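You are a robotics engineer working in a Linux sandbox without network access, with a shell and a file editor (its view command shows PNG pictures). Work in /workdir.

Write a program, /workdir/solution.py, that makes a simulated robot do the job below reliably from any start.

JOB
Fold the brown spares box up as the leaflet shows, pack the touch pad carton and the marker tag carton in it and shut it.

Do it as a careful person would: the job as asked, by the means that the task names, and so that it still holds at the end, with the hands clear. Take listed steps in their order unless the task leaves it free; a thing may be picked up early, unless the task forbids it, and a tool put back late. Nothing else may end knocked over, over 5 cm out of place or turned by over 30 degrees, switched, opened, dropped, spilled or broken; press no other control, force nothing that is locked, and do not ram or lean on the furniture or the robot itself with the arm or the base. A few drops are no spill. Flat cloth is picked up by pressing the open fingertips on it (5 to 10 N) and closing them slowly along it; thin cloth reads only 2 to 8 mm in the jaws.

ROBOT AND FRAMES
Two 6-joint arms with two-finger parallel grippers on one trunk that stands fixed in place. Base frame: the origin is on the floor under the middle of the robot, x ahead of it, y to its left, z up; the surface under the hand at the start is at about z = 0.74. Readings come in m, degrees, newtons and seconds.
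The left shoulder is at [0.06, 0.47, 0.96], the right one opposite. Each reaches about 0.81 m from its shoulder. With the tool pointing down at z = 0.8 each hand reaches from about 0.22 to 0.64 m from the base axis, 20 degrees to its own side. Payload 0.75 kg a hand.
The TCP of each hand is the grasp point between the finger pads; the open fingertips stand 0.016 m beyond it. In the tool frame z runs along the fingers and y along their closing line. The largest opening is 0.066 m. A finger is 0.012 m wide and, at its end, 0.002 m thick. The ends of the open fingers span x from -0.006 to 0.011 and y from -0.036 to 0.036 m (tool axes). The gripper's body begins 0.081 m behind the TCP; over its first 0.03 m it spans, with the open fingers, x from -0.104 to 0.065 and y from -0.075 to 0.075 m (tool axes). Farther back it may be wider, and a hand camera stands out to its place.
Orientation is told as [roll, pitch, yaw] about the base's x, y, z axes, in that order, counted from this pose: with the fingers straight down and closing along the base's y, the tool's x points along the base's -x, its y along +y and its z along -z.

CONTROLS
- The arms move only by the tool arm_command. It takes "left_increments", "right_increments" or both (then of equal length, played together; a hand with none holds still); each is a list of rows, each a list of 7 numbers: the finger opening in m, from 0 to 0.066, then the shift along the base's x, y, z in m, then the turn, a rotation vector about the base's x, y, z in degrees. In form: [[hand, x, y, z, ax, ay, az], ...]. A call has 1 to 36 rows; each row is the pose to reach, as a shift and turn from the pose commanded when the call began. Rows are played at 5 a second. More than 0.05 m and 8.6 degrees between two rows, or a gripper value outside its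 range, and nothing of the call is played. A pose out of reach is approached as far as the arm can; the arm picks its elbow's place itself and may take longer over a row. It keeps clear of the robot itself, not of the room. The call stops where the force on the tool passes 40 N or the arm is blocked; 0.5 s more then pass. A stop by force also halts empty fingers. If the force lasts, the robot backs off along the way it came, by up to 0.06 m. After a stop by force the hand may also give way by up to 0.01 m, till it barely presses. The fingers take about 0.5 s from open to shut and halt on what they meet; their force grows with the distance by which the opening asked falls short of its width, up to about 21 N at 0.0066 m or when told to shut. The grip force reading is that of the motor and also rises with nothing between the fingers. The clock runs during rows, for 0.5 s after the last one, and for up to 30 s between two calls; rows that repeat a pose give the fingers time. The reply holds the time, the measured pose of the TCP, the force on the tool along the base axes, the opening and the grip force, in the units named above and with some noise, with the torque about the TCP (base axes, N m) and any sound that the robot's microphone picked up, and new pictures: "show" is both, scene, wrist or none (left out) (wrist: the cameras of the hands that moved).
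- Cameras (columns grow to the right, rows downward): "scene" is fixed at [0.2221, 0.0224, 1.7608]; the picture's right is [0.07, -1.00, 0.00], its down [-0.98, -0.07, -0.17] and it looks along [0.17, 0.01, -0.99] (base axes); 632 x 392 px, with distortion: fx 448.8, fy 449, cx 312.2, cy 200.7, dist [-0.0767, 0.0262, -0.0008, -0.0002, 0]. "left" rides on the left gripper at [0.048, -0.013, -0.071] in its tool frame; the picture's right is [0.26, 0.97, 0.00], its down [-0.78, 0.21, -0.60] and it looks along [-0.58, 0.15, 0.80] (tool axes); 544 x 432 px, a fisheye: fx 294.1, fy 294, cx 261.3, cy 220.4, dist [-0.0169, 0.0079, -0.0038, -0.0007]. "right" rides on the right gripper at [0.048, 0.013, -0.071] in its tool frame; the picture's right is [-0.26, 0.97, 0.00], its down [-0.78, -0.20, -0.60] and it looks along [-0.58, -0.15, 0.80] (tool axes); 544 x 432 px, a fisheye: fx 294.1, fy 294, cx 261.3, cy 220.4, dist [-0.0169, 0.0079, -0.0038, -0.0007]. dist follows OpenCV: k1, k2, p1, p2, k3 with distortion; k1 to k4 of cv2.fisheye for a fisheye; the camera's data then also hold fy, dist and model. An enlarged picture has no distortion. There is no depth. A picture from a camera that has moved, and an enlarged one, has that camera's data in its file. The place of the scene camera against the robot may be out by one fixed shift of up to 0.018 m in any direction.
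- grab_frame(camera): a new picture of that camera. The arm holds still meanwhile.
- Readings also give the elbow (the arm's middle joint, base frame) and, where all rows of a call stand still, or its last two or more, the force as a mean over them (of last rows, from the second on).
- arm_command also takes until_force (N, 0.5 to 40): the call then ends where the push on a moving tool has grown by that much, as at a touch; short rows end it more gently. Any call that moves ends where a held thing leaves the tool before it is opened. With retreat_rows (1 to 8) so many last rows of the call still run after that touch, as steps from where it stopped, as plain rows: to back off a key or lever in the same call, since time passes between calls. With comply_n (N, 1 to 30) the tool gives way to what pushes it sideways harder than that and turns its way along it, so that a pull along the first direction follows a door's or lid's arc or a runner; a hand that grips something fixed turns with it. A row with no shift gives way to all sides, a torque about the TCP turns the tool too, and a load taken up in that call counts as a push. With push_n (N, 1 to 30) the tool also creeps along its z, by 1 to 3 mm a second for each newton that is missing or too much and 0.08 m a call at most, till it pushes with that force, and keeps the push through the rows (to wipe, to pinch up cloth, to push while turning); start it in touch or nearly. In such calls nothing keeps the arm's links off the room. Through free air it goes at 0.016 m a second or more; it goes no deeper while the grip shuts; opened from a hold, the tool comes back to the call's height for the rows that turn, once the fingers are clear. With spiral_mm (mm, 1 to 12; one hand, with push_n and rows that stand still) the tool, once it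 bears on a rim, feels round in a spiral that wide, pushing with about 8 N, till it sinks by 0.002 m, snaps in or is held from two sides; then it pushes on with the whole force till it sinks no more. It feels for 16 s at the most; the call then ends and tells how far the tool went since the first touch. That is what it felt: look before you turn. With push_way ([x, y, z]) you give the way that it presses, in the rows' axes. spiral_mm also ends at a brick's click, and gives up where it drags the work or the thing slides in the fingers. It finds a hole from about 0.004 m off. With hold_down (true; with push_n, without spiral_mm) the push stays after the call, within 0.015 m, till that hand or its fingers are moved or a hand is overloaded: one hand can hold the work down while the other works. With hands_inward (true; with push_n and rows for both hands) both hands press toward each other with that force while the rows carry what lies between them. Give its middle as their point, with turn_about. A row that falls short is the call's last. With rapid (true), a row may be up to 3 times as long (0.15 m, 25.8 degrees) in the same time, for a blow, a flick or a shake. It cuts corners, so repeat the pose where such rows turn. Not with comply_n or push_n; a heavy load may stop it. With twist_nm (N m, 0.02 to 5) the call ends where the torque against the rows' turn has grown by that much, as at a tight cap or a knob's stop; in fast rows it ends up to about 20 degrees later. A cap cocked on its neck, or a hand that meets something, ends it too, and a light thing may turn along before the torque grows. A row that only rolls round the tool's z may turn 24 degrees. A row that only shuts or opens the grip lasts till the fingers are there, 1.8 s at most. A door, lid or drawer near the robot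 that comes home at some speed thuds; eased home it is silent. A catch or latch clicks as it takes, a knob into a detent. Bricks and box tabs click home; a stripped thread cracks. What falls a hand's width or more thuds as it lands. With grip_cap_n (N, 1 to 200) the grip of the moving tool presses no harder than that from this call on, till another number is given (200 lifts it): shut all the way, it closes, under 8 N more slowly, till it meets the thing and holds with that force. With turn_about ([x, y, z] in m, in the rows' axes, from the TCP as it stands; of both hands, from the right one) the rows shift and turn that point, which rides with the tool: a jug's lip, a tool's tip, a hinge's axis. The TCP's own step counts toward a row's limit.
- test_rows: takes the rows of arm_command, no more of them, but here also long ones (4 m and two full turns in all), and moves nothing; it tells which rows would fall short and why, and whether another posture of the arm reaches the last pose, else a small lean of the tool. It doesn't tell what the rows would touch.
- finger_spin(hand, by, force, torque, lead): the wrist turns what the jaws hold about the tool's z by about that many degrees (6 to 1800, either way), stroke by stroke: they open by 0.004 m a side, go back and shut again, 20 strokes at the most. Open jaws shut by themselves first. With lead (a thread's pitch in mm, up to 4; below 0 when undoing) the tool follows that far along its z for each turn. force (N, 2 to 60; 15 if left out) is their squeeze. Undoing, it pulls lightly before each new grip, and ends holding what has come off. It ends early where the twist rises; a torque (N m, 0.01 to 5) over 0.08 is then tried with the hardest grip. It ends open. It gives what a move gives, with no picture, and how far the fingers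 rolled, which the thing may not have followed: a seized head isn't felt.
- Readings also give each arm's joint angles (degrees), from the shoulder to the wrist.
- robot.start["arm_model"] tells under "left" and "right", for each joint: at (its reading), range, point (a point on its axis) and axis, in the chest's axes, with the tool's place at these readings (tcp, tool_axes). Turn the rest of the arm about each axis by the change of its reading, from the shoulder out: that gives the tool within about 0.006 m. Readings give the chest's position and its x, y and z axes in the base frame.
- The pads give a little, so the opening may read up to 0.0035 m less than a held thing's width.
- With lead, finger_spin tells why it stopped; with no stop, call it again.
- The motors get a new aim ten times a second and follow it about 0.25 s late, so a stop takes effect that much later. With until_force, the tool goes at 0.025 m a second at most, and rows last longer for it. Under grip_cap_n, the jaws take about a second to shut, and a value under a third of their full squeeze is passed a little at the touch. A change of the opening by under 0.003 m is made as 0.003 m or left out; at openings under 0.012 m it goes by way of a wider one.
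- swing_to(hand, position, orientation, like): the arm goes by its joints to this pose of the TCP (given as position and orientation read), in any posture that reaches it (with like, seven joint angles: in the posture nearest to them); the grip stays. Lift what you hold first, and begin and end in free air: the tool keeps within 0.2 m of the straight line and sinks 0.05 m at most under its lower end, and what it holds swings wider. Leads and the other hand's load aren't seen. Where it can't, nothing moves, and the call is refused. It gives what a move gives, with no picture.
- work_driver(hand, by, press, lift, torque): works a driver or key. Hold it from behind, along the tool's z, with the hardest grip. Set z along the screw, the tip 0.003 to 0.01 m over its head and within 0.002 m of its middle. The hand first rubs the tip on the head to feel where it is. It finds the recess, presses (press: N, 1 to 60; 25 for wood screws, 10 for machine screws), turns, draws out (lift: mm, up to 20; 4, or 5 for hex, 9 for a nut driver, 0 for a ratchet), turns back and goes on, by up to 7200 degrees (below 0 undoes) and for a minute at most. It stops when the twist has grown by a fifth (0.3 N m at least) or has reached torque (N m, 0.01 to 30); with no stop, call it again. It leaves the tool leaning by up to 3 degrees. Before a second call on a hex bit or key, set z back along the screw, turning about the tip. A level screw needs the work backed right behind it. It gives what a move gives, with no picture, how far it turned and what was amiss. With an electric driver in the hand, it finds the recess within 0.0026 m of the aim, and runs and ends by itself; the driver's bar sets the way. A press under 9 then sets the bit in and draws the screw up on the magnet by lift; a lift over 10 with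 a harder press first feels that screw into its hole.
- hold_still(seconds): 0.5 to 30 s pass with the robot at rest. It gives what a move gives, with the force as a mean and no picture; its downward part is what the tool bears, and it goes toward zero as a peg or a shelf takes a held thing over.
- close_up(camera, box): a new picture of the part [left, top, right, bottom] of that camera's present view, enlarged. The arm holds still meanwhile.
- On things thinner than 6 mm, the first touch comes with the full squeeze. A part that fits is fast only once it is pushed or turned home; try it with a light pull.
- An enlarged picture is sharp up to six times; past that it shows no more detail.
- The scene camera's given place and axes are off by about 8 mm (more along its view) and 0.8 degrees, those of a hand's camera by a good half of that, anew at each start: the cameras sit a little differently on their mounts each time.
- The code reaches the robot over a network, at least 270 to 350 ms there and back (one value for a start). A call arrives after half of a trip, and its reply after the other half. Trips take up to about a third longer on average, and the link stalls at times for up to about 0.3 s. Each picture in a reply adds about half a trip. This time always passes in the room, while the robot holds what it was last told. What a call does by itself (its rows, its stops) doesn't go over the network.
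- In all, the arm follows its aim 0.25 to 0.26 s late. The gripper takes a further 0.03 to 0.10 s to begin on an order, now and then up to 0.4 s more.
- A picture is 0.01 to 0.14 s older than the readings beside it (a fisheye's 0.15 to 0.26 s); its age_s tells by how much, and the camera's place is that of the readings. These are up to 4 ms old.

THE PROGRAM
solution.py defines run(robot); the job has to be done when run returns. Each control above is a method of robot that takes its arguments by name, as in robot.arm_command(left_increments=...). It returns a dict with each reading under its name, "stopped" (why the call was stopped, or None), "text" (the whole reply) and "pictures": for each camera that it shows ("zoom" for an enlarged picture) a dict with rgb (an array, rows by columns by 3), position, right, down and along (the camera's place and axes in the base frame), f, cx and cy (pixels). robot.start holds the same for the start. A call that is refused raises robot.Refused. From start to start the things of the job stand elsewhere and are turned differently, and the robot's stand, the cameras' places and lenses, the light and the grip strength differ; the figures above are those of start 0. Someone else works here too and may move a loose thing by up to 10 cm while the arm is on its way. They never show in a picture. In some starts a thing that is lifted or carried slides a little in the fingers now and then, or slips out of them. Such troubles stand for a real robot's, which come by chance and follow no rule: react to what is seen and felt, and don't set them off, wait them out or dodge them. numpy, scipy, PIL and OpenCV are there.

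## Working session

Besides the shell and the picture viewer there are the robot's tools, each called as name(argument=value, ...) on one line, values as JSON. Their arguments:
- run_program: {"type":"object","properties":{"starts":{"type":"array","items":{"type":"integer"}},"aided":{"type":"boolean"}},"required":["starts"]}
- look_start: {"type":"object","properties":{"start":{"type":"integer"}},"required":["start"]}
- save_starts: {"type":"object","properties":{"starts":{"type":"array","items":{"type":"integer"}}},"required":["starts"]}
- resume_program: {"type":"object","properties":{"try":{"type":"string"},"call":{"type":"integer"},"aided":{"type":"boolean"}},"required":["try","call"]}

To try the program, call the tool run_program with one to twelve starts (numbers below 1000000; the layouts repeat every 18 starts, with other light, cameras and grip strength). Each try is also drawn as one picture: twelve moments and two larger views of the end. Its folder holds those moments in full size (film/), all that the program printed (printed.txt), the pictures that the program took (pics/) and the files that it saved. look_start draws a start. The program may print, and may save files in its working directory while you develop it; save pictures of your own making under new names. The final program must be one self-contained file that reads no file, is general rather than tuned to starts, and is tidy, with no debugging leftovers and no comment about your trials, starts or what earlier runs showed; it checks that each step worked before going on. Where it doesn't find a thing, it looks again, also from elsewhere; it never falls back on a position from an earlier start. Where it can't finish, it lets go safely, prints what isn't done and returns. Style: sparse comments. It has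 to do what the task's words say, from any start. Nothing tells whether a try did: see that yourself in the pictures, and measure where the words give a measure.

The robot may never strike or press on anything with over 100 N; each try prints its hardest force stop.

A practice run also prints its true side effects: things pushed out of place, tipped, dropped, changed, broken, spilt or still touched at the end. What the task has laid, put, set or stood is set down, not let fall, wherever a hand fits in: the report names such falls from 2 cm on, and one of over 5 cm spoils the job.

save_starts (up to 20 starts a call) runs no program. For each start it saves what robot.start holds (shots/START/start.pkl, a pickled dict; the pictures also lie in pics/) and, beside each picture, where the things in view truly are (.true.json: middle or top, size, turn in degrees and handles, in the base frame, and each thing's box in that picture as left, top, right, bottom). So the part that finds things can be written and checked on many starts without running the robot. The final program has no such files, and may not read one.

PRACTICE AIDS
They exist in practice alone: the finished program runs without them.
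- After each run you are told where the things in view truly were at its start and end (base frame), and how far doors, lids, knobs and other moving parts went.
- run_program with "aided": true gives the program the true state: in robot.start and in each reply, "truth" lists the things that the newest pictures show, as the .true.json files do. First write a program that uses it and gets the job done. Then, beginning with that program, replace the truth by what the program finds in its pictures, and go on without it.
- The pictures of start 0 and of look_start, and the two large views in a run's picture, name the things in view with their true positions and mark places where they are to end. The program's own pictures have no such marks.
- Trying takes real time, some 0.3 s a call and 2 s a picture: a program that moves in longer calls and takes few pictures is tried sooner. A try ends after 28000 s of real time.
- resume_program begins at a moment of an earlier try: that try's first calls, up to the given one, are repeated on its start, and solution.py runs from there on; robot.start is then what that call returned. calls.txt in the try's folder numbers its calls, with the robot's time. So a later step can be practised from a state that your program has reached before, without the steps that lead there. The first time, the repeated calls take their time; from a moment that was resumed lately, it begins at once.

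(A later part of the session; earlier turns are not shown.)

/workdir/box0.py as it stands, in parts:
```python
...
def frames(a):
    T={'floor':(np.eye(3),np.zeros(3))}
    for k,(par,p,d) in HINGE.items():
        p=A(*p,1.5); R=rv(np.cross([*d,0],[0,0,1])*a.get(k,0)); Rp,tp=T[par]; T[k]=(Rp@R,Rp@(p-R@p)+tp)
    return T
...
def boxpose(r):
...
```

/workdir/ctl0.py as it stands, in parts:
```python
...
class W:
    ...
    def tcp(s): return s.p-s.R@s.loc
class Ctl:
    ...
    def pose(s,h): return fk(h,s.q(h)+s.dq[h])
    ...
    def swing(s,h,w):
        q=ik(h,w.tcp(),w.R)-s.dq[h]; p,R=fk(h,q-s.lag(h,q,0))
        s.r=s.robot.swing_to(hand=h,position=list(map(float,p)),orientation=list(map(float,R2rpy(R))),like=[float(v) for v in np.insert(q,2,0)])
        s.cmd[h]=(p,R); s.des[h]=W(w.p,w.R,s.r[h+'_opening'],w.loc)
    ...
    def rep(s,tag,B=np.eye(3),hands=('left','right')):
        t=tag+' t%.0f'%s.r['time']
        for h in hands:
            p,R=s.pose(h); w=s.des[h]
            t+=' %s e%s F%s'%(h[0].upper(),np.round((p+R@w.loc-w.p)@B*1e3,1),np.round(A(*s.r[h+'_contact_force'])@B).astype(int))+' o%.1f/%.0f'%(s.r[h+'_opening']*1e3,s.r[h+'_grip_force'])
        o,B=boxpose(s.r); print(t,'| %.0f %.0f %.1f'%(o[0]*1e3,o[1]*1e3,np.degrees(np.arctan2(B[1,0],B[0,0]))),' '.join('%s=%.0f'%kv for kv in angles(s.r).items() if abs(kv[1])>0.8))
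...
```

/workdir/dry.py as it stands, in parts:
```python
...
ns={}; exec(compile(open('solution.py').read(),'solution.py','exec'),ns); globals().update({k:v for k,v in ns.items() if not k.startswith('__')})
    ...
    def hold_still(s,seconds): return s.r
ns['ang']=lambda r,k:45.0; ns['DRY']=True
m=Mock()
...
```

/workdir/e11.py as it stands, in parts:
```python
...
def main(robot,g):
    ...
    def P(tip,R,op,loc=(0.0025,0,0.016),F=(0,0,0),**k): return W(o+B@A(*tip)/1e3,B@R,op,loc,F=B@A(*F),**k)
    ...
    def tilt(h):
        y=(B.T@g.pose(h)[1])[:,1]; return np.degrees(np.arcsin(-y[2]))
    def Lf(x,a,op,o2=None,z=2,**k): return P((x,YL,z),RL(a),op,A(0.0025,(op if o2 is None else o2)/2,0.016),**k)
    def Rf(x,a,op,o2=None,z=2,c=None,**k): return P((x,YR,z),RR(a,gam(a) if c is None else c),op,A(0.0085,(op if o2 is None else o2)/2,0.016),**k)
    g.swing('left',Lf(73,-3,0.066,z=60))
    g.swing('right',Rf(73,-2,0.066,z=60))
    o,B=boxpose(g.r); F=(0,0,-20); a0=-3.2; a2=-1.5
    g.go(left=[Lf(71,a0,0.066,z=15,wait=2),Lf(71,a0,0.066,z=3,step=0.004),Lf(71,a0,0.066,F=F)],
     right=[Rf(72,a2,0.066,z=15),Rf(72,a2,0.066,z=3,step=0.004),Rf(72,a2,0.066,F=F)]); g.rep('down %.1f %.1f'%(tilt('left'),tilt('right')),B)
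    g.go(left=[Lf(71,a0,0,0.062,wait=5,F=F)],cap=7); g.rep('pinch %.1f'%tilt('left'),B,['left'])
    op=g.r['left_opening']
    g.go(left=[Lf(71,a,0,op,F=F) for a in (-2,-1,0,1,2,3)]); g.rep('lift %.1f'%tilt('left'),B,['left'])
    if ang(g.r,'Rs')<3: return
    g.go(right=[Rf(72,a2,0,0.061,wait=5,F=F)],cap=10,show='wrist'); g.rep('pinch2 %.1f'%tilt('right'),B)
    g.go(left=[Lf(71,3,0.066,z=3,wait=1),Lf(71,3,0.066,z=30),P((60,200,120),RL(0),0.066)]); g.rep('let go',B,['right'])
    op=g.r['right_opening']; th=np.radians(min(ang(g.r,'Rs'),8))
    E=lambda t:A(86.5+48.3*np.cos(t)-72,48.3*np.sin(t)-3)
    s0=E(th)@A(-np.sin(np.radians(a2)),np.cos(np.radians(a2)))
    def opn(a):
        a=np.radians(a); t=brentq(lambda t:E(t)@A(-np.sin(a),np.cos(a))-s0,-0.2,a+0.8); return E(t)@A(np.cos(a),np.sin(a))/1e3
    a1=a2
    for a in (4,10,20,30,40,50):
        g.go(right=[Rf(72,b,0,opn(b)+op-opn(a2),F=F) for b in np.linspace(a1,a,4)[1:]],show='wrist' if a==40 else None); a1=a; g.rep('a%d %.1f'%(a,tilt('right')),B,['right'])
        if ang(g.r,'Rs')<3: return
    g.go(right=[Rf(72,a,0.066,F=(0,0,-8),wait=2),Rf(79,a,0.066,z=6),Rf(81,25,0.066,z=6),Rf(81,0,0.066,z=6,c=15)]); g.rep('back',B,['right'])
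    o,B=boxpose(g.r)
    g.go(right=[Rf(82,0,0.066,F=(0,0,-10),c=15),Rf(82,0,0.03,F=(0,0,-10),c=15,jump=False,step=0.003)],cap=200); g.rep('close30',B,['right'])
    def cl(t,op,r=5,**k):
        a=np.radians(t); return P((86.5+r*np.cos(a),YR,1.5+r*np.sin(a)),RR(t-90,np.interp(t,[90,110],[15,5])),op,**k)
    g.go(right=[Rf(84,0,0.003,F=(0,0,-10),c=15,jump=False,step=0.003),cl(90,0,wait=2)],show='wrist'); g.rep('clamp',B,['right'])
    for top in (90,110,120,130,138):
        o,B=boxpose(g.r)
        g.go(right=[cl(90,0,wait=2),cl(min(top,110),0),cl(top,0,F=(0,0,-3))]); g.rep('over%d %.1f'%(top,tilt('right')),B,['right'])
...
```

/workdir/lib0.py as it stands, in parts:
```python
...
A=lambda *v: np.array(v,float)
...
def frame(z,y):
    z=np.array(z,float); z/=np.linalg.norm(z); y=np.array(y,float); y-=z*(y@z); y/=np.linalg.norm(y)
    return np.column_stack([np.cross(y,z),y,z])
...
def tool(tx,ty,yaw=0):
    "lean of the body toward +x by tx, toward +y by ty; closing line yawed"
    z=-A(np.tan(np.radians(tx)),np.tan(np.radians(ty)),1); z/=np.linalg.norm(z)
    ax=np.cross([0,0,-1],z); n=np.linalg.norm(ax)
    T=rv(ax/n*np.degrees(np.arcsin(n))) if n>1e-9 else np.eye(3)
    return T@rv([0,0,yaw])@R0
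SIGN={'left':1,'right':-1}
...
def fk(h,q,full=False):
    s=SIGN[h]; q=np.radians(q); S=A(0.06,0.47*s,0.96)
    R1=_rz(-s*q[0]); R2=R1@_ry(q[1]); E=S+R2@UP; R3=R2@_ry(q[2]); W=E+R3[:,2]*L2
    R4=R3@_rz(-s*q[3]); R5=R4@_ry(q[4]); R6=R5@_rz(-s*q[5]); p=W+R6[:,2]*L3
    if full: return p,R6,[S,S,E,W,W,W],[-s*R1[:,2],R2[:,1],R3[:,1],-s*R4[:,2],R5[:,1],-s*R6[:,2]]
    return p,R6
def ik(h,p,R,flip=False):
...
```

View /workdir/v/a.png

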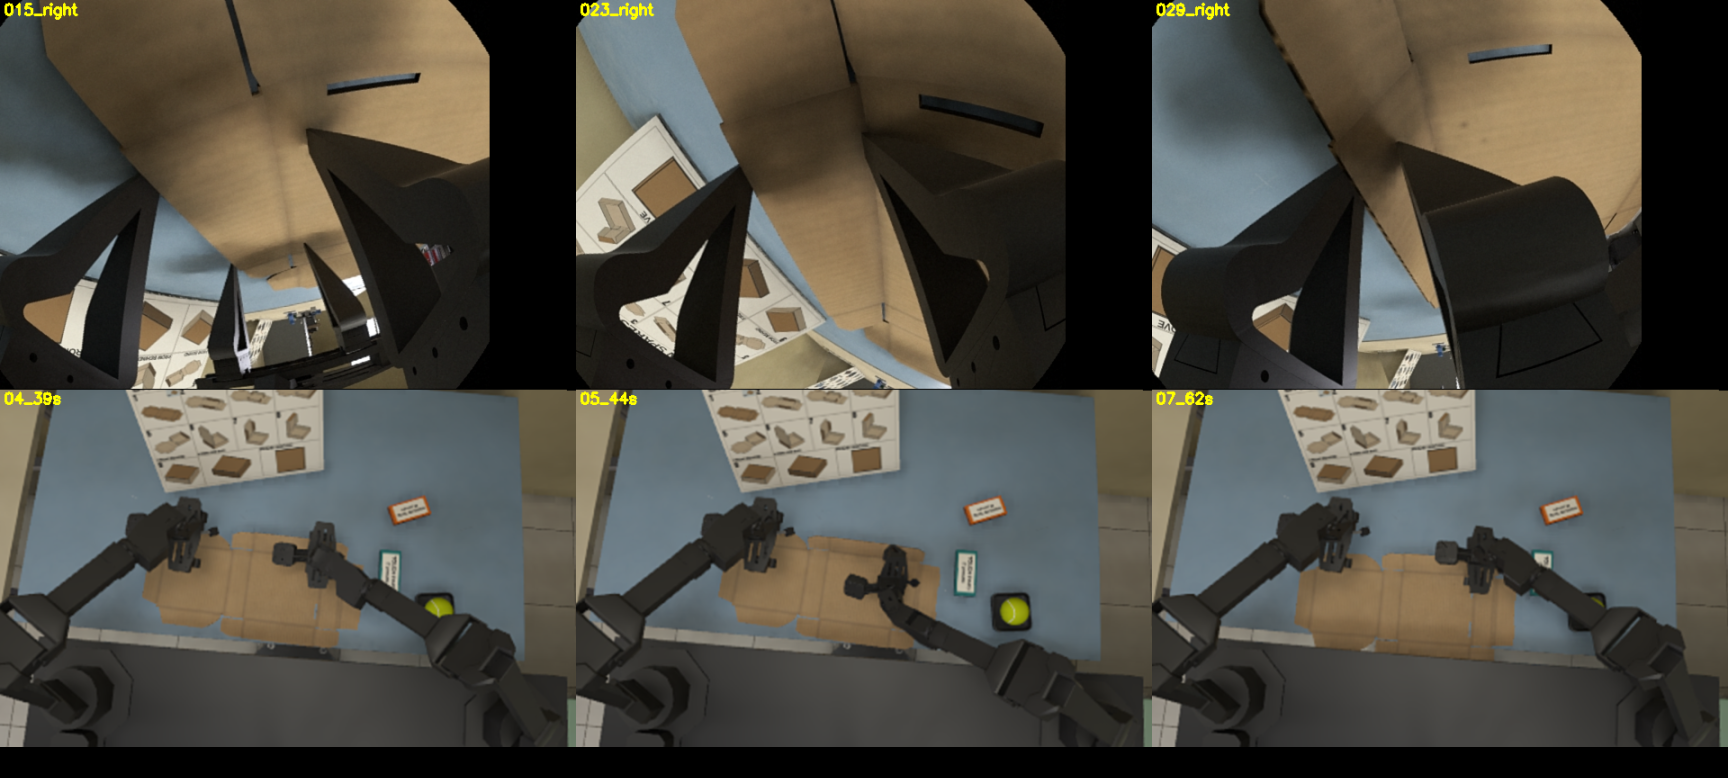

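```bash
cd /workdir
cat > coll.py <<'E'
from scipy.spatial import ConvexHull
import itertools
def _box(x,y,z): return np.array(list(itertools.product(x,y,z)),float)
class Hull:
    def __init__(s,V,step=4):
        h=ConvexHull(V); s.eq=np.unique(h.equations.round(6),axis=0); P=[V[h.vertices]]
        for t,e,nb in zip(h.simplices,h.equations,h.neighbors):
            for k in range(3):
                if np.abs(h.equations[nb[k]]-e).max()>1e-6:
                    a,b=V[t[(k+1)%3]],V[t[(k+2)%3]]; P.append(np.linspace(a,b,int(np.linalg.norm(a-b)/step)+2))
        s.P=np.unique(np.vstack(P).round(3),axis=0); s.c=V.mean(0); s.r=np.linalg.norm(V-s.c,axis=1).max()
def hdist(a,Ta,b,Tb):
    "signed distance (mm, lower bound) between placed hulls"
    d=np.linalg.norm(Ta[0]@a.c+Ta[1]-Tb[0]@b.c-Tb[1])-a.r-b.r
    if d>30: return d
    f=lambda a,Ta,b,Tb:((((a.P@Ta[0].T+Ta[1]-Tb[1])@Tb[0])@b.eq[:,:3].T+b.eq[:,3]).max(1)).min()
    return min(f(a,Ta,b,Tb),f(b,Tb,a,Ta))
FING=Hull(np.vstack([_box((-3.5,8.5),(0,2),(16,)),_box((-22,26),(0,27),(-50,)),_box((-22,26),(0,40),(-65,-81))]),3)
BODY={'rail':Hull(_box((-32,32),(-75,75),(-81,-112)),8),'motor':Hull(_box((-32,32),(-38,38),(-112,-215)),10),'d405':Hull(_box((-104,-32),(-23,23),(-81,-135)),8)}
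CAM={h:Hull(_box((32,65),(-13*s-15,-13*s+15),(-62,-100)),8) for h,s in SIGN.items()}
def gripper(h,p,R,o):
    p=p*1e3; G={k:(v,(R,p)) for k,v in BODY.items()}; G['cam']=(CAM[h],(R,p))
    for sg in (1,-1): G['f%+d'%sg]=(FING,(R@np.diag([1,sg,1]),p+R[:,1]*sg*o*500))
    q=ik(h,p/1e3,R)
    if q is not None:
        _,_,O,Z=fk(h,q,True); z=(O[3]-O[2])/0.3; G['fore']=(FORE,(frame(z,Z[2]),O[3]*1e3))
    return G
FORE=Hull(_box((-28,28),(-32,32),(25,-300)),12)
def _sym(P): return P+[(-x,y) for x,y in P[::-1]]
POLY={'floor':_sym([(86.5,-91.6),(86.5,91.6)]),'Rs':[(86.5,-88.2),(134.8,-88.2),(134.8,88.2),(86.5,88.2)],'RF':[(90,-88.2),(90,-148.5),(122.5,-148.5),(133,-130),(133,-88.2)],'RB':[(90,88.2),(133,88.2),(133,124),(122.5,143),(90,143)],
 'fw':_sym([(88,-139.6),(88,-91.6)]),'wt':_sym([(84,-146.5),(84,-139.6)]),'iw':_sym([(81,-193),(83.5,-146.5)]),'bw':_sym([(86.7,91.6),(86.7,139.7)]),'lid':_sym([(82.5,139.7),(82.5,312.8)]),'fl':_sym([(77,312.8),(66,352.3)]),
 'Rw':[(81.8,146),(88,147.5),(95,151.5),(110,168),(122,188.5),(122,290),(81.8,305)]}
for a,b in(('Ls','Rs'),('LF','RF'),('LB','RB'),('Lw','Rw')): POLY[a]=[(-x,y) for x,y in POLY[b]]
PANEL={k:Hull(np.array([(x,y,z) for x,y in P for z in (0,3)],float)) for k,P in POLY.items()}
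PLATE=Hull(_box((-100,172),(-600,600),(790,835)),20)
def clearance(G,box=None):
    "G: {hand: gripper}; box: (o,B,angles); returns {pair: mm}"
    D={}
    for h,g in G.items():
        for k,(a,T) in g.items():
            D[h[0]+':'+k,'table']=(a.P@T[0][2]+T[1][2]).min()-740
            D[h[0]+':'+k,'plate']=hdist(a,T,PLATE,(np.eye(3),np.zeros(3))) if k!='fore' else 99
            if box:
                for n,(R,t) in frames(box[2]).items(): D[h[0]+':'+k,n]=hdist(a,T,PANEL[n],(box[1]@R,box[1]@t+box[0]*1e3))
    if len(G)==2:
        for (k,(a,T)),(m,(b,U)) in itertools.product(G['left'].items(),G['right'].items()): D['l:'+k,'r:'+m]=hdist(a,T,b,U)
    return D
E
python - <<'E'
s=open('/workdir/dry.py').read()
s=s.replace("st=int(","exec(open('coll.py').read())\nst=int(")
s=s.replace("ns['ang']=","""W0=ns['W']; go0=ns['Ctl'].go
def go(g,show=None,cap=None,**way):
    go0(g,show=show,cap=cap,**way); bad={}
    n=max(len(w) for w in way.values())
    for i in range(n):
        cur=dict(g.des); cur.update({h:w[min(i,len(w)-1)] for h,w in way.items()})
        G={h:gripper(h,w.tcp(),w.R,max(w.o,2*abs(w.loc[1]))) for h,w in cur.items()}
        for k,d in clearance(G).items():
            if d<(-3 if k[1]=='table' and k[0][2]=='f' else 10): bad[k]=min(round(d),bad.get(k,99))
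    if bad: print('  CLOSE call',m.n,bad,file=sys.stderr)
ns['Ctl'].go=go
ns['ang']=""")
open('/workdir/dry.py','w').write(s)
s=open('/workdir/e11.py').read()
i=s.index("    g.go(right=[Rf(72,a,0.066,F=(0,0,-8)")
s=s[:i].replace("for a in (4,10,20,30,40,50):","for a in (10,30,50):").replace("np.linspace(a1,a,4)","np.linspace(a1,a,6)").replace("; g.rep('down %.1f %.1f'%(tilt('left'),tilt('right')),B)","").replace("; g.rep('pinch %.1f'%tilt('left'),B,['left'])","").replace("; g.rep('pinch2 %.1f'%tilt('right'),B)","")+'''    xa=(g.pose('right')[0]+g.pose('right')[1]@A(0.0085,g.r['right_opening']/2,0.016)-o)@B[:,0]*1e3
    g.go(right=[Rf(xa,25,0,g.r['right_opening']+0.001,F=(0,0,-12)),Rf(xa,25,0.066,z=6,wait=2),Rf(xa,20,0.066,z=60)]); g.rep('back',B,['right'])
    o,B=boxpose(g.r)
    RH=tool(-18,-22,45); RP=frame([0,0,-1],[1,0,0]); yp=20; lp=A(0.0025,0.02,0.016)
    g.go(right=[P((-20,-50,70),RH,0.066)])
    def arc(t,r=37,F=(0,0,0),d=(0,0,0),**k):
        a=np.radians(t); return P(A(86.5+r*np.cos(a)+1.5*np.sin(a),yp,1.5+r*np.sin(a)-1.5*np.cos(a))+d,RP,0.04,lp,F=F,**k)
    g.swing('left',P((140,yp,70),RP,0.04,lp))
    g.go(left=[P((138,yp,8),RP,0.04,lp,wait=2),P((130,yp,10),RP,0.04,lp)],right=[P((-20,-50,10),RH,0.066),P((-20,-50,3),RH,0.066,F=(0,0,-22))]); g.rep('hold',B)
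    f=0
    for t in (40,55,70,85,100,115,130,145,155,165,170):
        o,B=boxpose(g.r); a=np.radians(t); n=A(-np.sin(a),0,np.cos(a))
        f=K*np.radians(t-max(24,0.6*(t-16)))/0.04
        w=arc(t,F=f*n) if t>=85 else P((86.5+48.3*np.cos(a)+1.5,yp,48.3*np.sin(a)-11),RP,0.04,lp,F=f*n)
        g.go(left=[w]); g.rep('t%d f%.0f'%(t,f),B,['left'])
    g.go(left=[arc(150,F=(0,0,-8)),arc(120,F=(-5,0,-3)),arc(100),arc(85),arc(85,d=(0,0,30))]); g.rep('rel',B,['left'])
K=0.5
'''
open('/workdir/e12.py','w').write(s)
E
cat lib0.py box0.py ctl0.py e12.py > solution.py; python dry.py 0 2>&1 | tail
```

```text
  CLOSE call 23 {('l:rail', 'r:d405'): -5, ('l:d405', 'r:d405'): 9, ('l:f-1', 'r:d405'): 4}
  CLOSE call 24 {('l:rail', 'r:d405'): -9, ('l:d405', 'r:d405'): 2, ('l:f-1', 'r:d405'): 2}
  CLOSE call 25 {('l:rail', 'r:d405'): -9, ('l:d405', 'r:d405'): -5, ('l:f-1', 'r:d405'): 3}
  CLOSE call 26 {('l:rail', 'r:d405'): -11, ('l:motor', 'r:d405'): 3, ('l:d405', 'r:d405'): -13, ('l:f-1', 'r:d405'): 6}
  CLOSE call 27 {('l:rail', 'r:d405'): -12, ('l:motor', 'r:d405'): -4, ('l:d405', 'r:d405'): -20}
  CLOSE call 28 {('l:rail', 'r:d405'): -8, ('l:motor', 'r:d405'): -3, ('l:d405', 'r:d405'): -23}
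  CLOSE call 29 {('l:rail', 'r:d405'): -6, ('l:motor', 'r:d405'): -6, ('l:d405', 'r:rail'): 7, ('l:d405', 'r:d405'): -22}
  CLOSE call 30 {('l:rail', 'r:d405'): -3, ('l:motor', 'r:d405'): -8, ('l:d405', 'r:rail'): 7, ('l:d405', 'r:d405'): -22}
  CLOSE call 31 {('l:rail', 'r:d405'): -10, ('l:motor', 'r:d405'): -3, ('l:d405', 'r:d405'): -22, ('l:f-1', 'r:d405'): 2}
dry ok 31 calls
```

```bash
cd /workdir && ls && cat ctl0.py && cat e12.py
```

```text
an1.py
an2.py
an3.py
box0.py
cal0.pkl
cal0.py
cal1.py
cal9.pkl
chk.py
coll.py
ctl0.py
dry.py
e1.py
e10.py
e11.py
e12.py
e2.py
e3.py
e4.py
e5.py
e6.py
e7.py
e8.py
e9.py
fing0.py
geo_fit.py
lib0.py
mont.py
pics
rect0.py
runs
shots
solution.py
start0
sysid.py
sysid2.py
sysid3.py
topv.py
true_pose.json
v
vis0.py
def grav(h,q):
    p,R,O,Z=fk(h,q,True); S,E,W=O[0],O[2],O[3]
    ms=[(0.8,(S+E)/2,2),(0.75,(E+W)/2,3),(0.85,W+R[:,2]*0.09-R[:,0]*0.012,6)]
    return A(*[sum(np.cross(c-O[j],[0,0,-9.81*m])@Z[j] for m,c,n in ms if j<n) for j in range(6)])
class W:
    "tool point loc at world point p, with orientation R and opening o"
    def __init__(s,p,R,o,loc=(0.0025,0,0.016),step=0.02,wait=0,jump=True,F=(0,0,0)): s.F=np.array(F,float); s.jump=jump; s.p,s.R,s.o,s.loc,s.step,s.wait=np.array(p,float),R,o,np.array(loc,float),step,wait
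    def tcp(s): return s.p-s.R@s.loc
class Ctl:
    def __init__(s,robot,dq,state=None):
        s.robot=robot; s.r=robot.start; s.dq={h:np.array(v,float) for h,v in dq.items()}
        s.log=[]; s.cmd={}; s.des={}; s.sg={h:np.zeros(6) for h in SIGN}
        if state: s.cmd,s.des,s.sg=state
    def q(s,h): return ik(h,A(*s.r[h+'_position']),rpy2R(s.r[h+'_orientation']))
    def pose(s,h): return fk(h,s.q(h)+s.dq[h])
    def lag(s,h,q,sg,F=None,loc=None):
        G=grav(h,q); T=np.zeros(6)
        if F is not None and np.any(F):
            p,R,O,Z=fk(h,q,True); T=A(*[np.cross(p+R@loc-O[j],F)@Z[j] for j in range(6)])
        return G*A(0,0.15,0.15,0.2,0.25,0)-T*A(0.6,0.22,0.15,0.5,0.42,1.5)-sg*(np.abs(G-T)*A(0,0.105,0.10,0,0,0)+A(0.1,0,0,0.12,0.17,0.12))
    def swing(s,h,w):
        q=ik(h,w.tcp(),w.R)-s.dq[h]; p,R=fk(h,q-s.lag(h,q,0))
        s.r=s.robot.swing_to(hand=h,position=list(map(float,p)),orientation=list(map(float,R2rpy(R))),like=[float(v) for v in np.insert(q,2,0)])
        s.cmd[h]=(p,R); s.des[h]=W(w.p,w.R,s.r[h+'_opening'],w.loc)
    def go(s,show=None,cap=None,**way):
        n=max(len(w) for w in way.values()); cur=dict(s.des); seq={h:[] for h in way}
        for i in range(n):
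            tg={h:w[min(i,len(w)-1)] for h,w in way.items()}; m=1; d={}
            for h,t in tg.items():
                p0=cur[h].tcp()+cur[h].R@t.loc; d[h]=(p0,logR(t.R@cur[h].R.T))
                m=max(m,int(np.ceil(max(np.linalg.norm(t.p-p0)/t.step,np.linalg.norm(d[h][1])/5))))
            for h,t in tg.items():
                p0,a=d[h]
                for f in list(np.arange(1,m+1)/m)+[1]*max(x.wait for x in tg.values()):
                    seq[h].append(W(p0+(t.p-p0)*f,rv(a*f)@cur[h].R,t.o if t.jump else min(max(cur[h].o+(t.o-cur[h].o)*f,0),0.066),t.loc,F=cur[h].F+(t.F-cur[h].F)*f))
            cur.update(tg)
        rows={}
        for h in way:
            ref=s.q(h); rows[h]=[]
            for w in seq[h]:
                q=ik(h,w.tcp(),w.R)
                assert q is not None and q[1]<69.5,('reach',h,w.p,q)
                q=q-s.dq[h]; d=q-ref; mv=np.abs(d)>0.06; s.sg[h]=np.where(mv,np.sign(d),s.sg[h]); ref=np.where(mv,q,ref)
                rows[h].append((*fk(h,q-s.lag(h,q,s.sg[h],w.F,w.loc)),w.o))
        prev={h:s.cmd[h] for h in way}; fine={h:[] for h in way}
        for i in range(len(rows[h])):
            m=max(int(np.ceil(max(np.linalg.norm(rows[h][i][0]-prev[h][0])/0.045,np.linalg.norm(logR(rows[h][i][1]@prev[h][1].T))/8,0.5))) for h in way)
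            for h in way:
                p,R,o=rows[h][i]; p0,R0_=prev[h][:2]
                fine[h]+=[(p0+(p-p0)*k/m,rv(logR(R@R0_.T)*k/m)@R0_,o) for k in range(1,m+1)]; prev[h]=rows[h][i]
        rows=fine; N=len(rows[h])
        for a in range(0,N,36):
            args={}
            for h in way:
                p0,R0_=s.cmd[h]; part=rows[h][a:a+36]
                args[h+'_increments']=[[float(o),*map(float,p-p0),*map(float,logR(R@R0_.T))] for p,R,o in part]
                s.cmd[h]=part[-1][:2]
            if cap: args['grip_cap_n']=cap
            if show and a+36>=N: args['show']=show
            s.r=s.robot.arm_command(**args)
            s.log.append((dict(s.cmd),{h:s.sg[h].copy() for h in SIGN},{h:(w.p,w.R,w.o,w.loc,w.F) for h,w in cur.items()},s.r))
            if s.r['stopped']: print('STOPPED',s.r['stopped']); raise SystemExit
        s.des=cur
        if 'sound' in s.r['text'] or 'hear' in s.r['text']: print([l for l in s.r['text'].split('\n') if 'sound' in l or 'hear' in l])
    def rep(s,tag,B=np.eye(3),hands=('left','right')):
        t=tag+' t%.0f'%s.r['time']
        for h in hands:
            p,R=s.pose(h); w=s.des[h]
            t+=' %s e%s F%s'%(h[0].upper(),np.round((p+R@w.loc-w.p)@B*1e3,1),np.round(A(*s.r[h+'_contact_force'])@B).astype(int))+' o%.1f/%.0f'%(s.r[h+'_opening']*1e3,s.r[h+'_grip_force'])
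        o,B=boxpose(s.r); print(t,'| %.0f %.0f %.1f'%(o[0]*1e3,o[1]*1e3,np.degrees(np.arctan2(B[1,0],B[0,0]))),' '.join('%s=%.0f'%kv for kv in angles(s.r).items() if abs(kv[1])>0.8))
DQ0={'left':[-.07,.05,-.02,-.67,.5,-.23],'right':[.37,-.1,.44,-1.02,-.68,-1.3]}
def tipcorner(R,o,want):
    "lowest corner of the finger that lies farthest along want"
    sg=np.sign(R[:,1]@want); C=[A(x,sg*(o/2+y),0.016) for x in(-0.0035,0.0085) for y in(0,0.002)]
    lo=min(C,key=lambda c:(R@c)[2]); loc=A(lo[0],sg*o/2,0.016)
    return loc+R.T@A(0,0,(R@(lo-loc))[2])

def drag(g,x,y,yaw,n=2):
    for k in range(n):
        o,B=boxpose(g.r); a=np.degrees(np.arctan2(B[1,0],B[0,0])); d=A(x,y,o[2])-o
        if np.linalg.norm(d)<0.006 and abs(a-yaw)<1.5: break
        at={'left':A(-0.02,0.17,0.003),'right':A(-0.02,-0.06,0.003)}; R={'left':tool(0,8,-45),'right':tool(0,-8,45)}; way={}
        for h in SIGN:
            p0=o+B@at[h]; p1=o+d+rv([0,0,yaw])@at[h]; u=(p1-p0)/np.linalg.norm(p1-p0)
            if k==0: g.swing(h,W(p0+A(0,0,0.08),R[h],0.066))
            way[h]=[W(p0+A(0,0,0.015),R[h],0.0,wait=2),W(p0,R[h],0.0,F=(0,0,-8),step=0.005),W(p0,R[h],0,F=u*4-A(0,0,8)),W(p1,R[h],0,F=u*4-A(0,0,8),step=0.008),W(p1,R[h],0,wait=1),W(p1+A(0,0,0.03),R[h],0)]
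        g.go(**way,cap=200); g.rep('drag',B,[])
    g.go(**{h:[W(w.p+A(0,0,0.06),w.R,0.066,w.loc)] for h,w in g.des.items()}) if g.des else 0
def run(robot):
    import pickle
    g=Ctl(robot,DQ0)
    try: main(robot,g)
    finally: pickle.dump(g.log,open('log.pkl','wb'))
from scipy.optimize import brentq
def main(robot,g):
    drag(g,0.34,0.05,-3); o,B=boxpose(g.r)
    if 'DRY' in globals(): o=A(.34,.05,.74); B=rv([0,0,-3]); globals()['boxpose']=lambda r:(o,B)
    def P(tip,R,op,loc=(0.0025,0,0.016),F=(0,0,0),**k): return W(o+B@A(*tip)/1e3,B@R,op,loc,F=B@A(*F),**k)
    RL=lambda a: rv([0,-a,0])@frame([0,0,-1],[-1,0,0])
    RR=lambda a,c: rv([0,-a,0])@rv([c,0,0])@frame([0,0,-1],[-1,0,0])
    YR,YL=-68,68; gam=lambda a:np.interp(a,[3,22],[25,8])
    def tilt(h):
        y=(B.T@g.pose(h)[1])[:,1]; return np.degrees(np.arcsin(-y[2]))
    def Lf(x,a,op,o2=None,z=2,**k): return P((x,YL,z),RL(a),op,A(0.0025,(op if o2 is None else o2)/2,0.016),**k)
    def Rf(x,a,op,o2=None,z=2,c=None,**k): return P((x,YR,z),RR(a,gam(a) if c is None else c),op,A(0.0085,(op if o2 is None else o2)/2,0.016),**k)
    g.swing('left',Lf(73,-3,0.066,z=60))
    g.swing('right',Rf(73,-2,0.066,z=60))
    o,B=boxpose(g.r); F=(0,0,-20); a0=-3.2; a2=-1.5
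    g.go(left=[Lf(71,a0,0.066,z=15,wait=2),Lf(71,a0,0.066,z=3,step=0.004),Lf(71,a0,0.066,F=F)],
     right=[Rf(72,a2,0.066,z=15),Rf(72,a2,0.066,z=3,step=0.004),Rf(72,a2,0.066,F=F)])
    g.go(left=[Lf(71,a0,0,0.062,wait=5,F=F)],cap=7)
    op=g.r['left_opening']
    g.go(left=[Lf(71,a,0,op,F=F) for a in (-2,-1,0,1,2,3)]); g.rep('lift %.1f'%tilt('left'),B,['left'])
    if ang(g.r,'Rs')<3: return
    g.go(right=[Rf(72,a2,0,0.061,wait=5,F=F)],cap=10,show='wrist')
    g.go(left=[Lf(71,3,0.066,z=3,wait=1),Lf(71,3,0.066,z=30),P((60,200,120),RL(0),0.066)]); g.rep('let go',B,['right'])
    op=g.r['right_opening']; th=np.radians(min(ang(g.r,'Rs'),8))
    E=lambda t:A(86.5+48.3*np.cos(t)-72,48.3*np.sin(t)-3)
    s0=E(th)@A(-np.sin(np.radians(a2)),np.cos(np.radians(a2)))
    def opn(a):
        a=np.radians(a); t=brentq(lambda t:E(t)@A(-np.sin(a),np.cos(a))-s0,-0.2,a+0.8); return E(t)@A(np.cos(a),np.sin(a))/1e3
    a1=a2
    for a in (10,30,50):
        g.go(right=[Rf(72,b,0,opn(b)+op-opn(a2),F=F) for b in np.linspace(a1,a,6)[1:]],show='wrist' if a==40 else None); a1=a; g.rep('a%d %.1f'%(a,tilt('right')),B,['right'])
        if ang(g.r,'Rs')<3: return
    xa=(g.pose('right')[0]+g.pose('right')[1]@A(0.0085,g.r['right_opening']/2,0.016)-o)@B[:,0]*1e3
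    g.go(right=[Rf(xa,25,0,g.r['right_opening']+0.001,F=(0,0,-12)),Rf(xa,25,0.066,z=6,wait=2),Rf(xa,20,0.066,z=60)]); g.rep('back',B,['right'])
    o,B=boxpose(g.r)
    RH=tool(-18,-22,45); RP=frame([0,0,-1],[1,0,0]); yp=20; lp=A(0.0025,0.02,0.016)
    g.go(right=[P((-20,-50,70),RH,0.066)])
    def arc(t,r=37,F=(0,0,0),d=(0,0,0),**k):
        a=np.radians(t); return P(A(86.5+r*np.cos(a)+1.5*np.sin(a),yp,1.5+r*np.sin(a)-1.5*np.cos(a))+d,RP,0.04,lp,F=F,**k)
    g.swing('left',P((140,yp,70),RP,0.04,lp))
    g.go(left=[P((138,yp,8),RP,0.04,lp,wait=2),P((130,yp,10),RP,0.04,lp)],right=[P((-20,-50,10),RH,0.066),P((-20,-50,3),RH,0.066,F=(0,0,-22))]); g.rep('hold',B)
    f=0
    for t in (40,55,70,85,100,115,130,145,155,165,170):
        o,B=boxpose(g.r); a=np.radians(t); n=A(-np.sin(a),0,np.cos(a))
        f=K*np.radians(t-max(24,0.6*(t-16)))/0.04
        w=arc(t,F=f*n) if t>=85 else P((86.5+48.3*np.cos(a)+1.5,yp,48.3*np.sin(a)-11),RP,0.04,lp,F=f*n)
        g.go(left=[w]); g.rep('t%d f%.0f'%(t,f),B,['left'])
    g.go(left=[arc(150,F=(0,0,-8)),arc(120,F=(-5,0,-3)),arc(100),arc(85),arc(85,d=(0,0,30))]); g.rep('rel',B,['left'])
K=0.5
```

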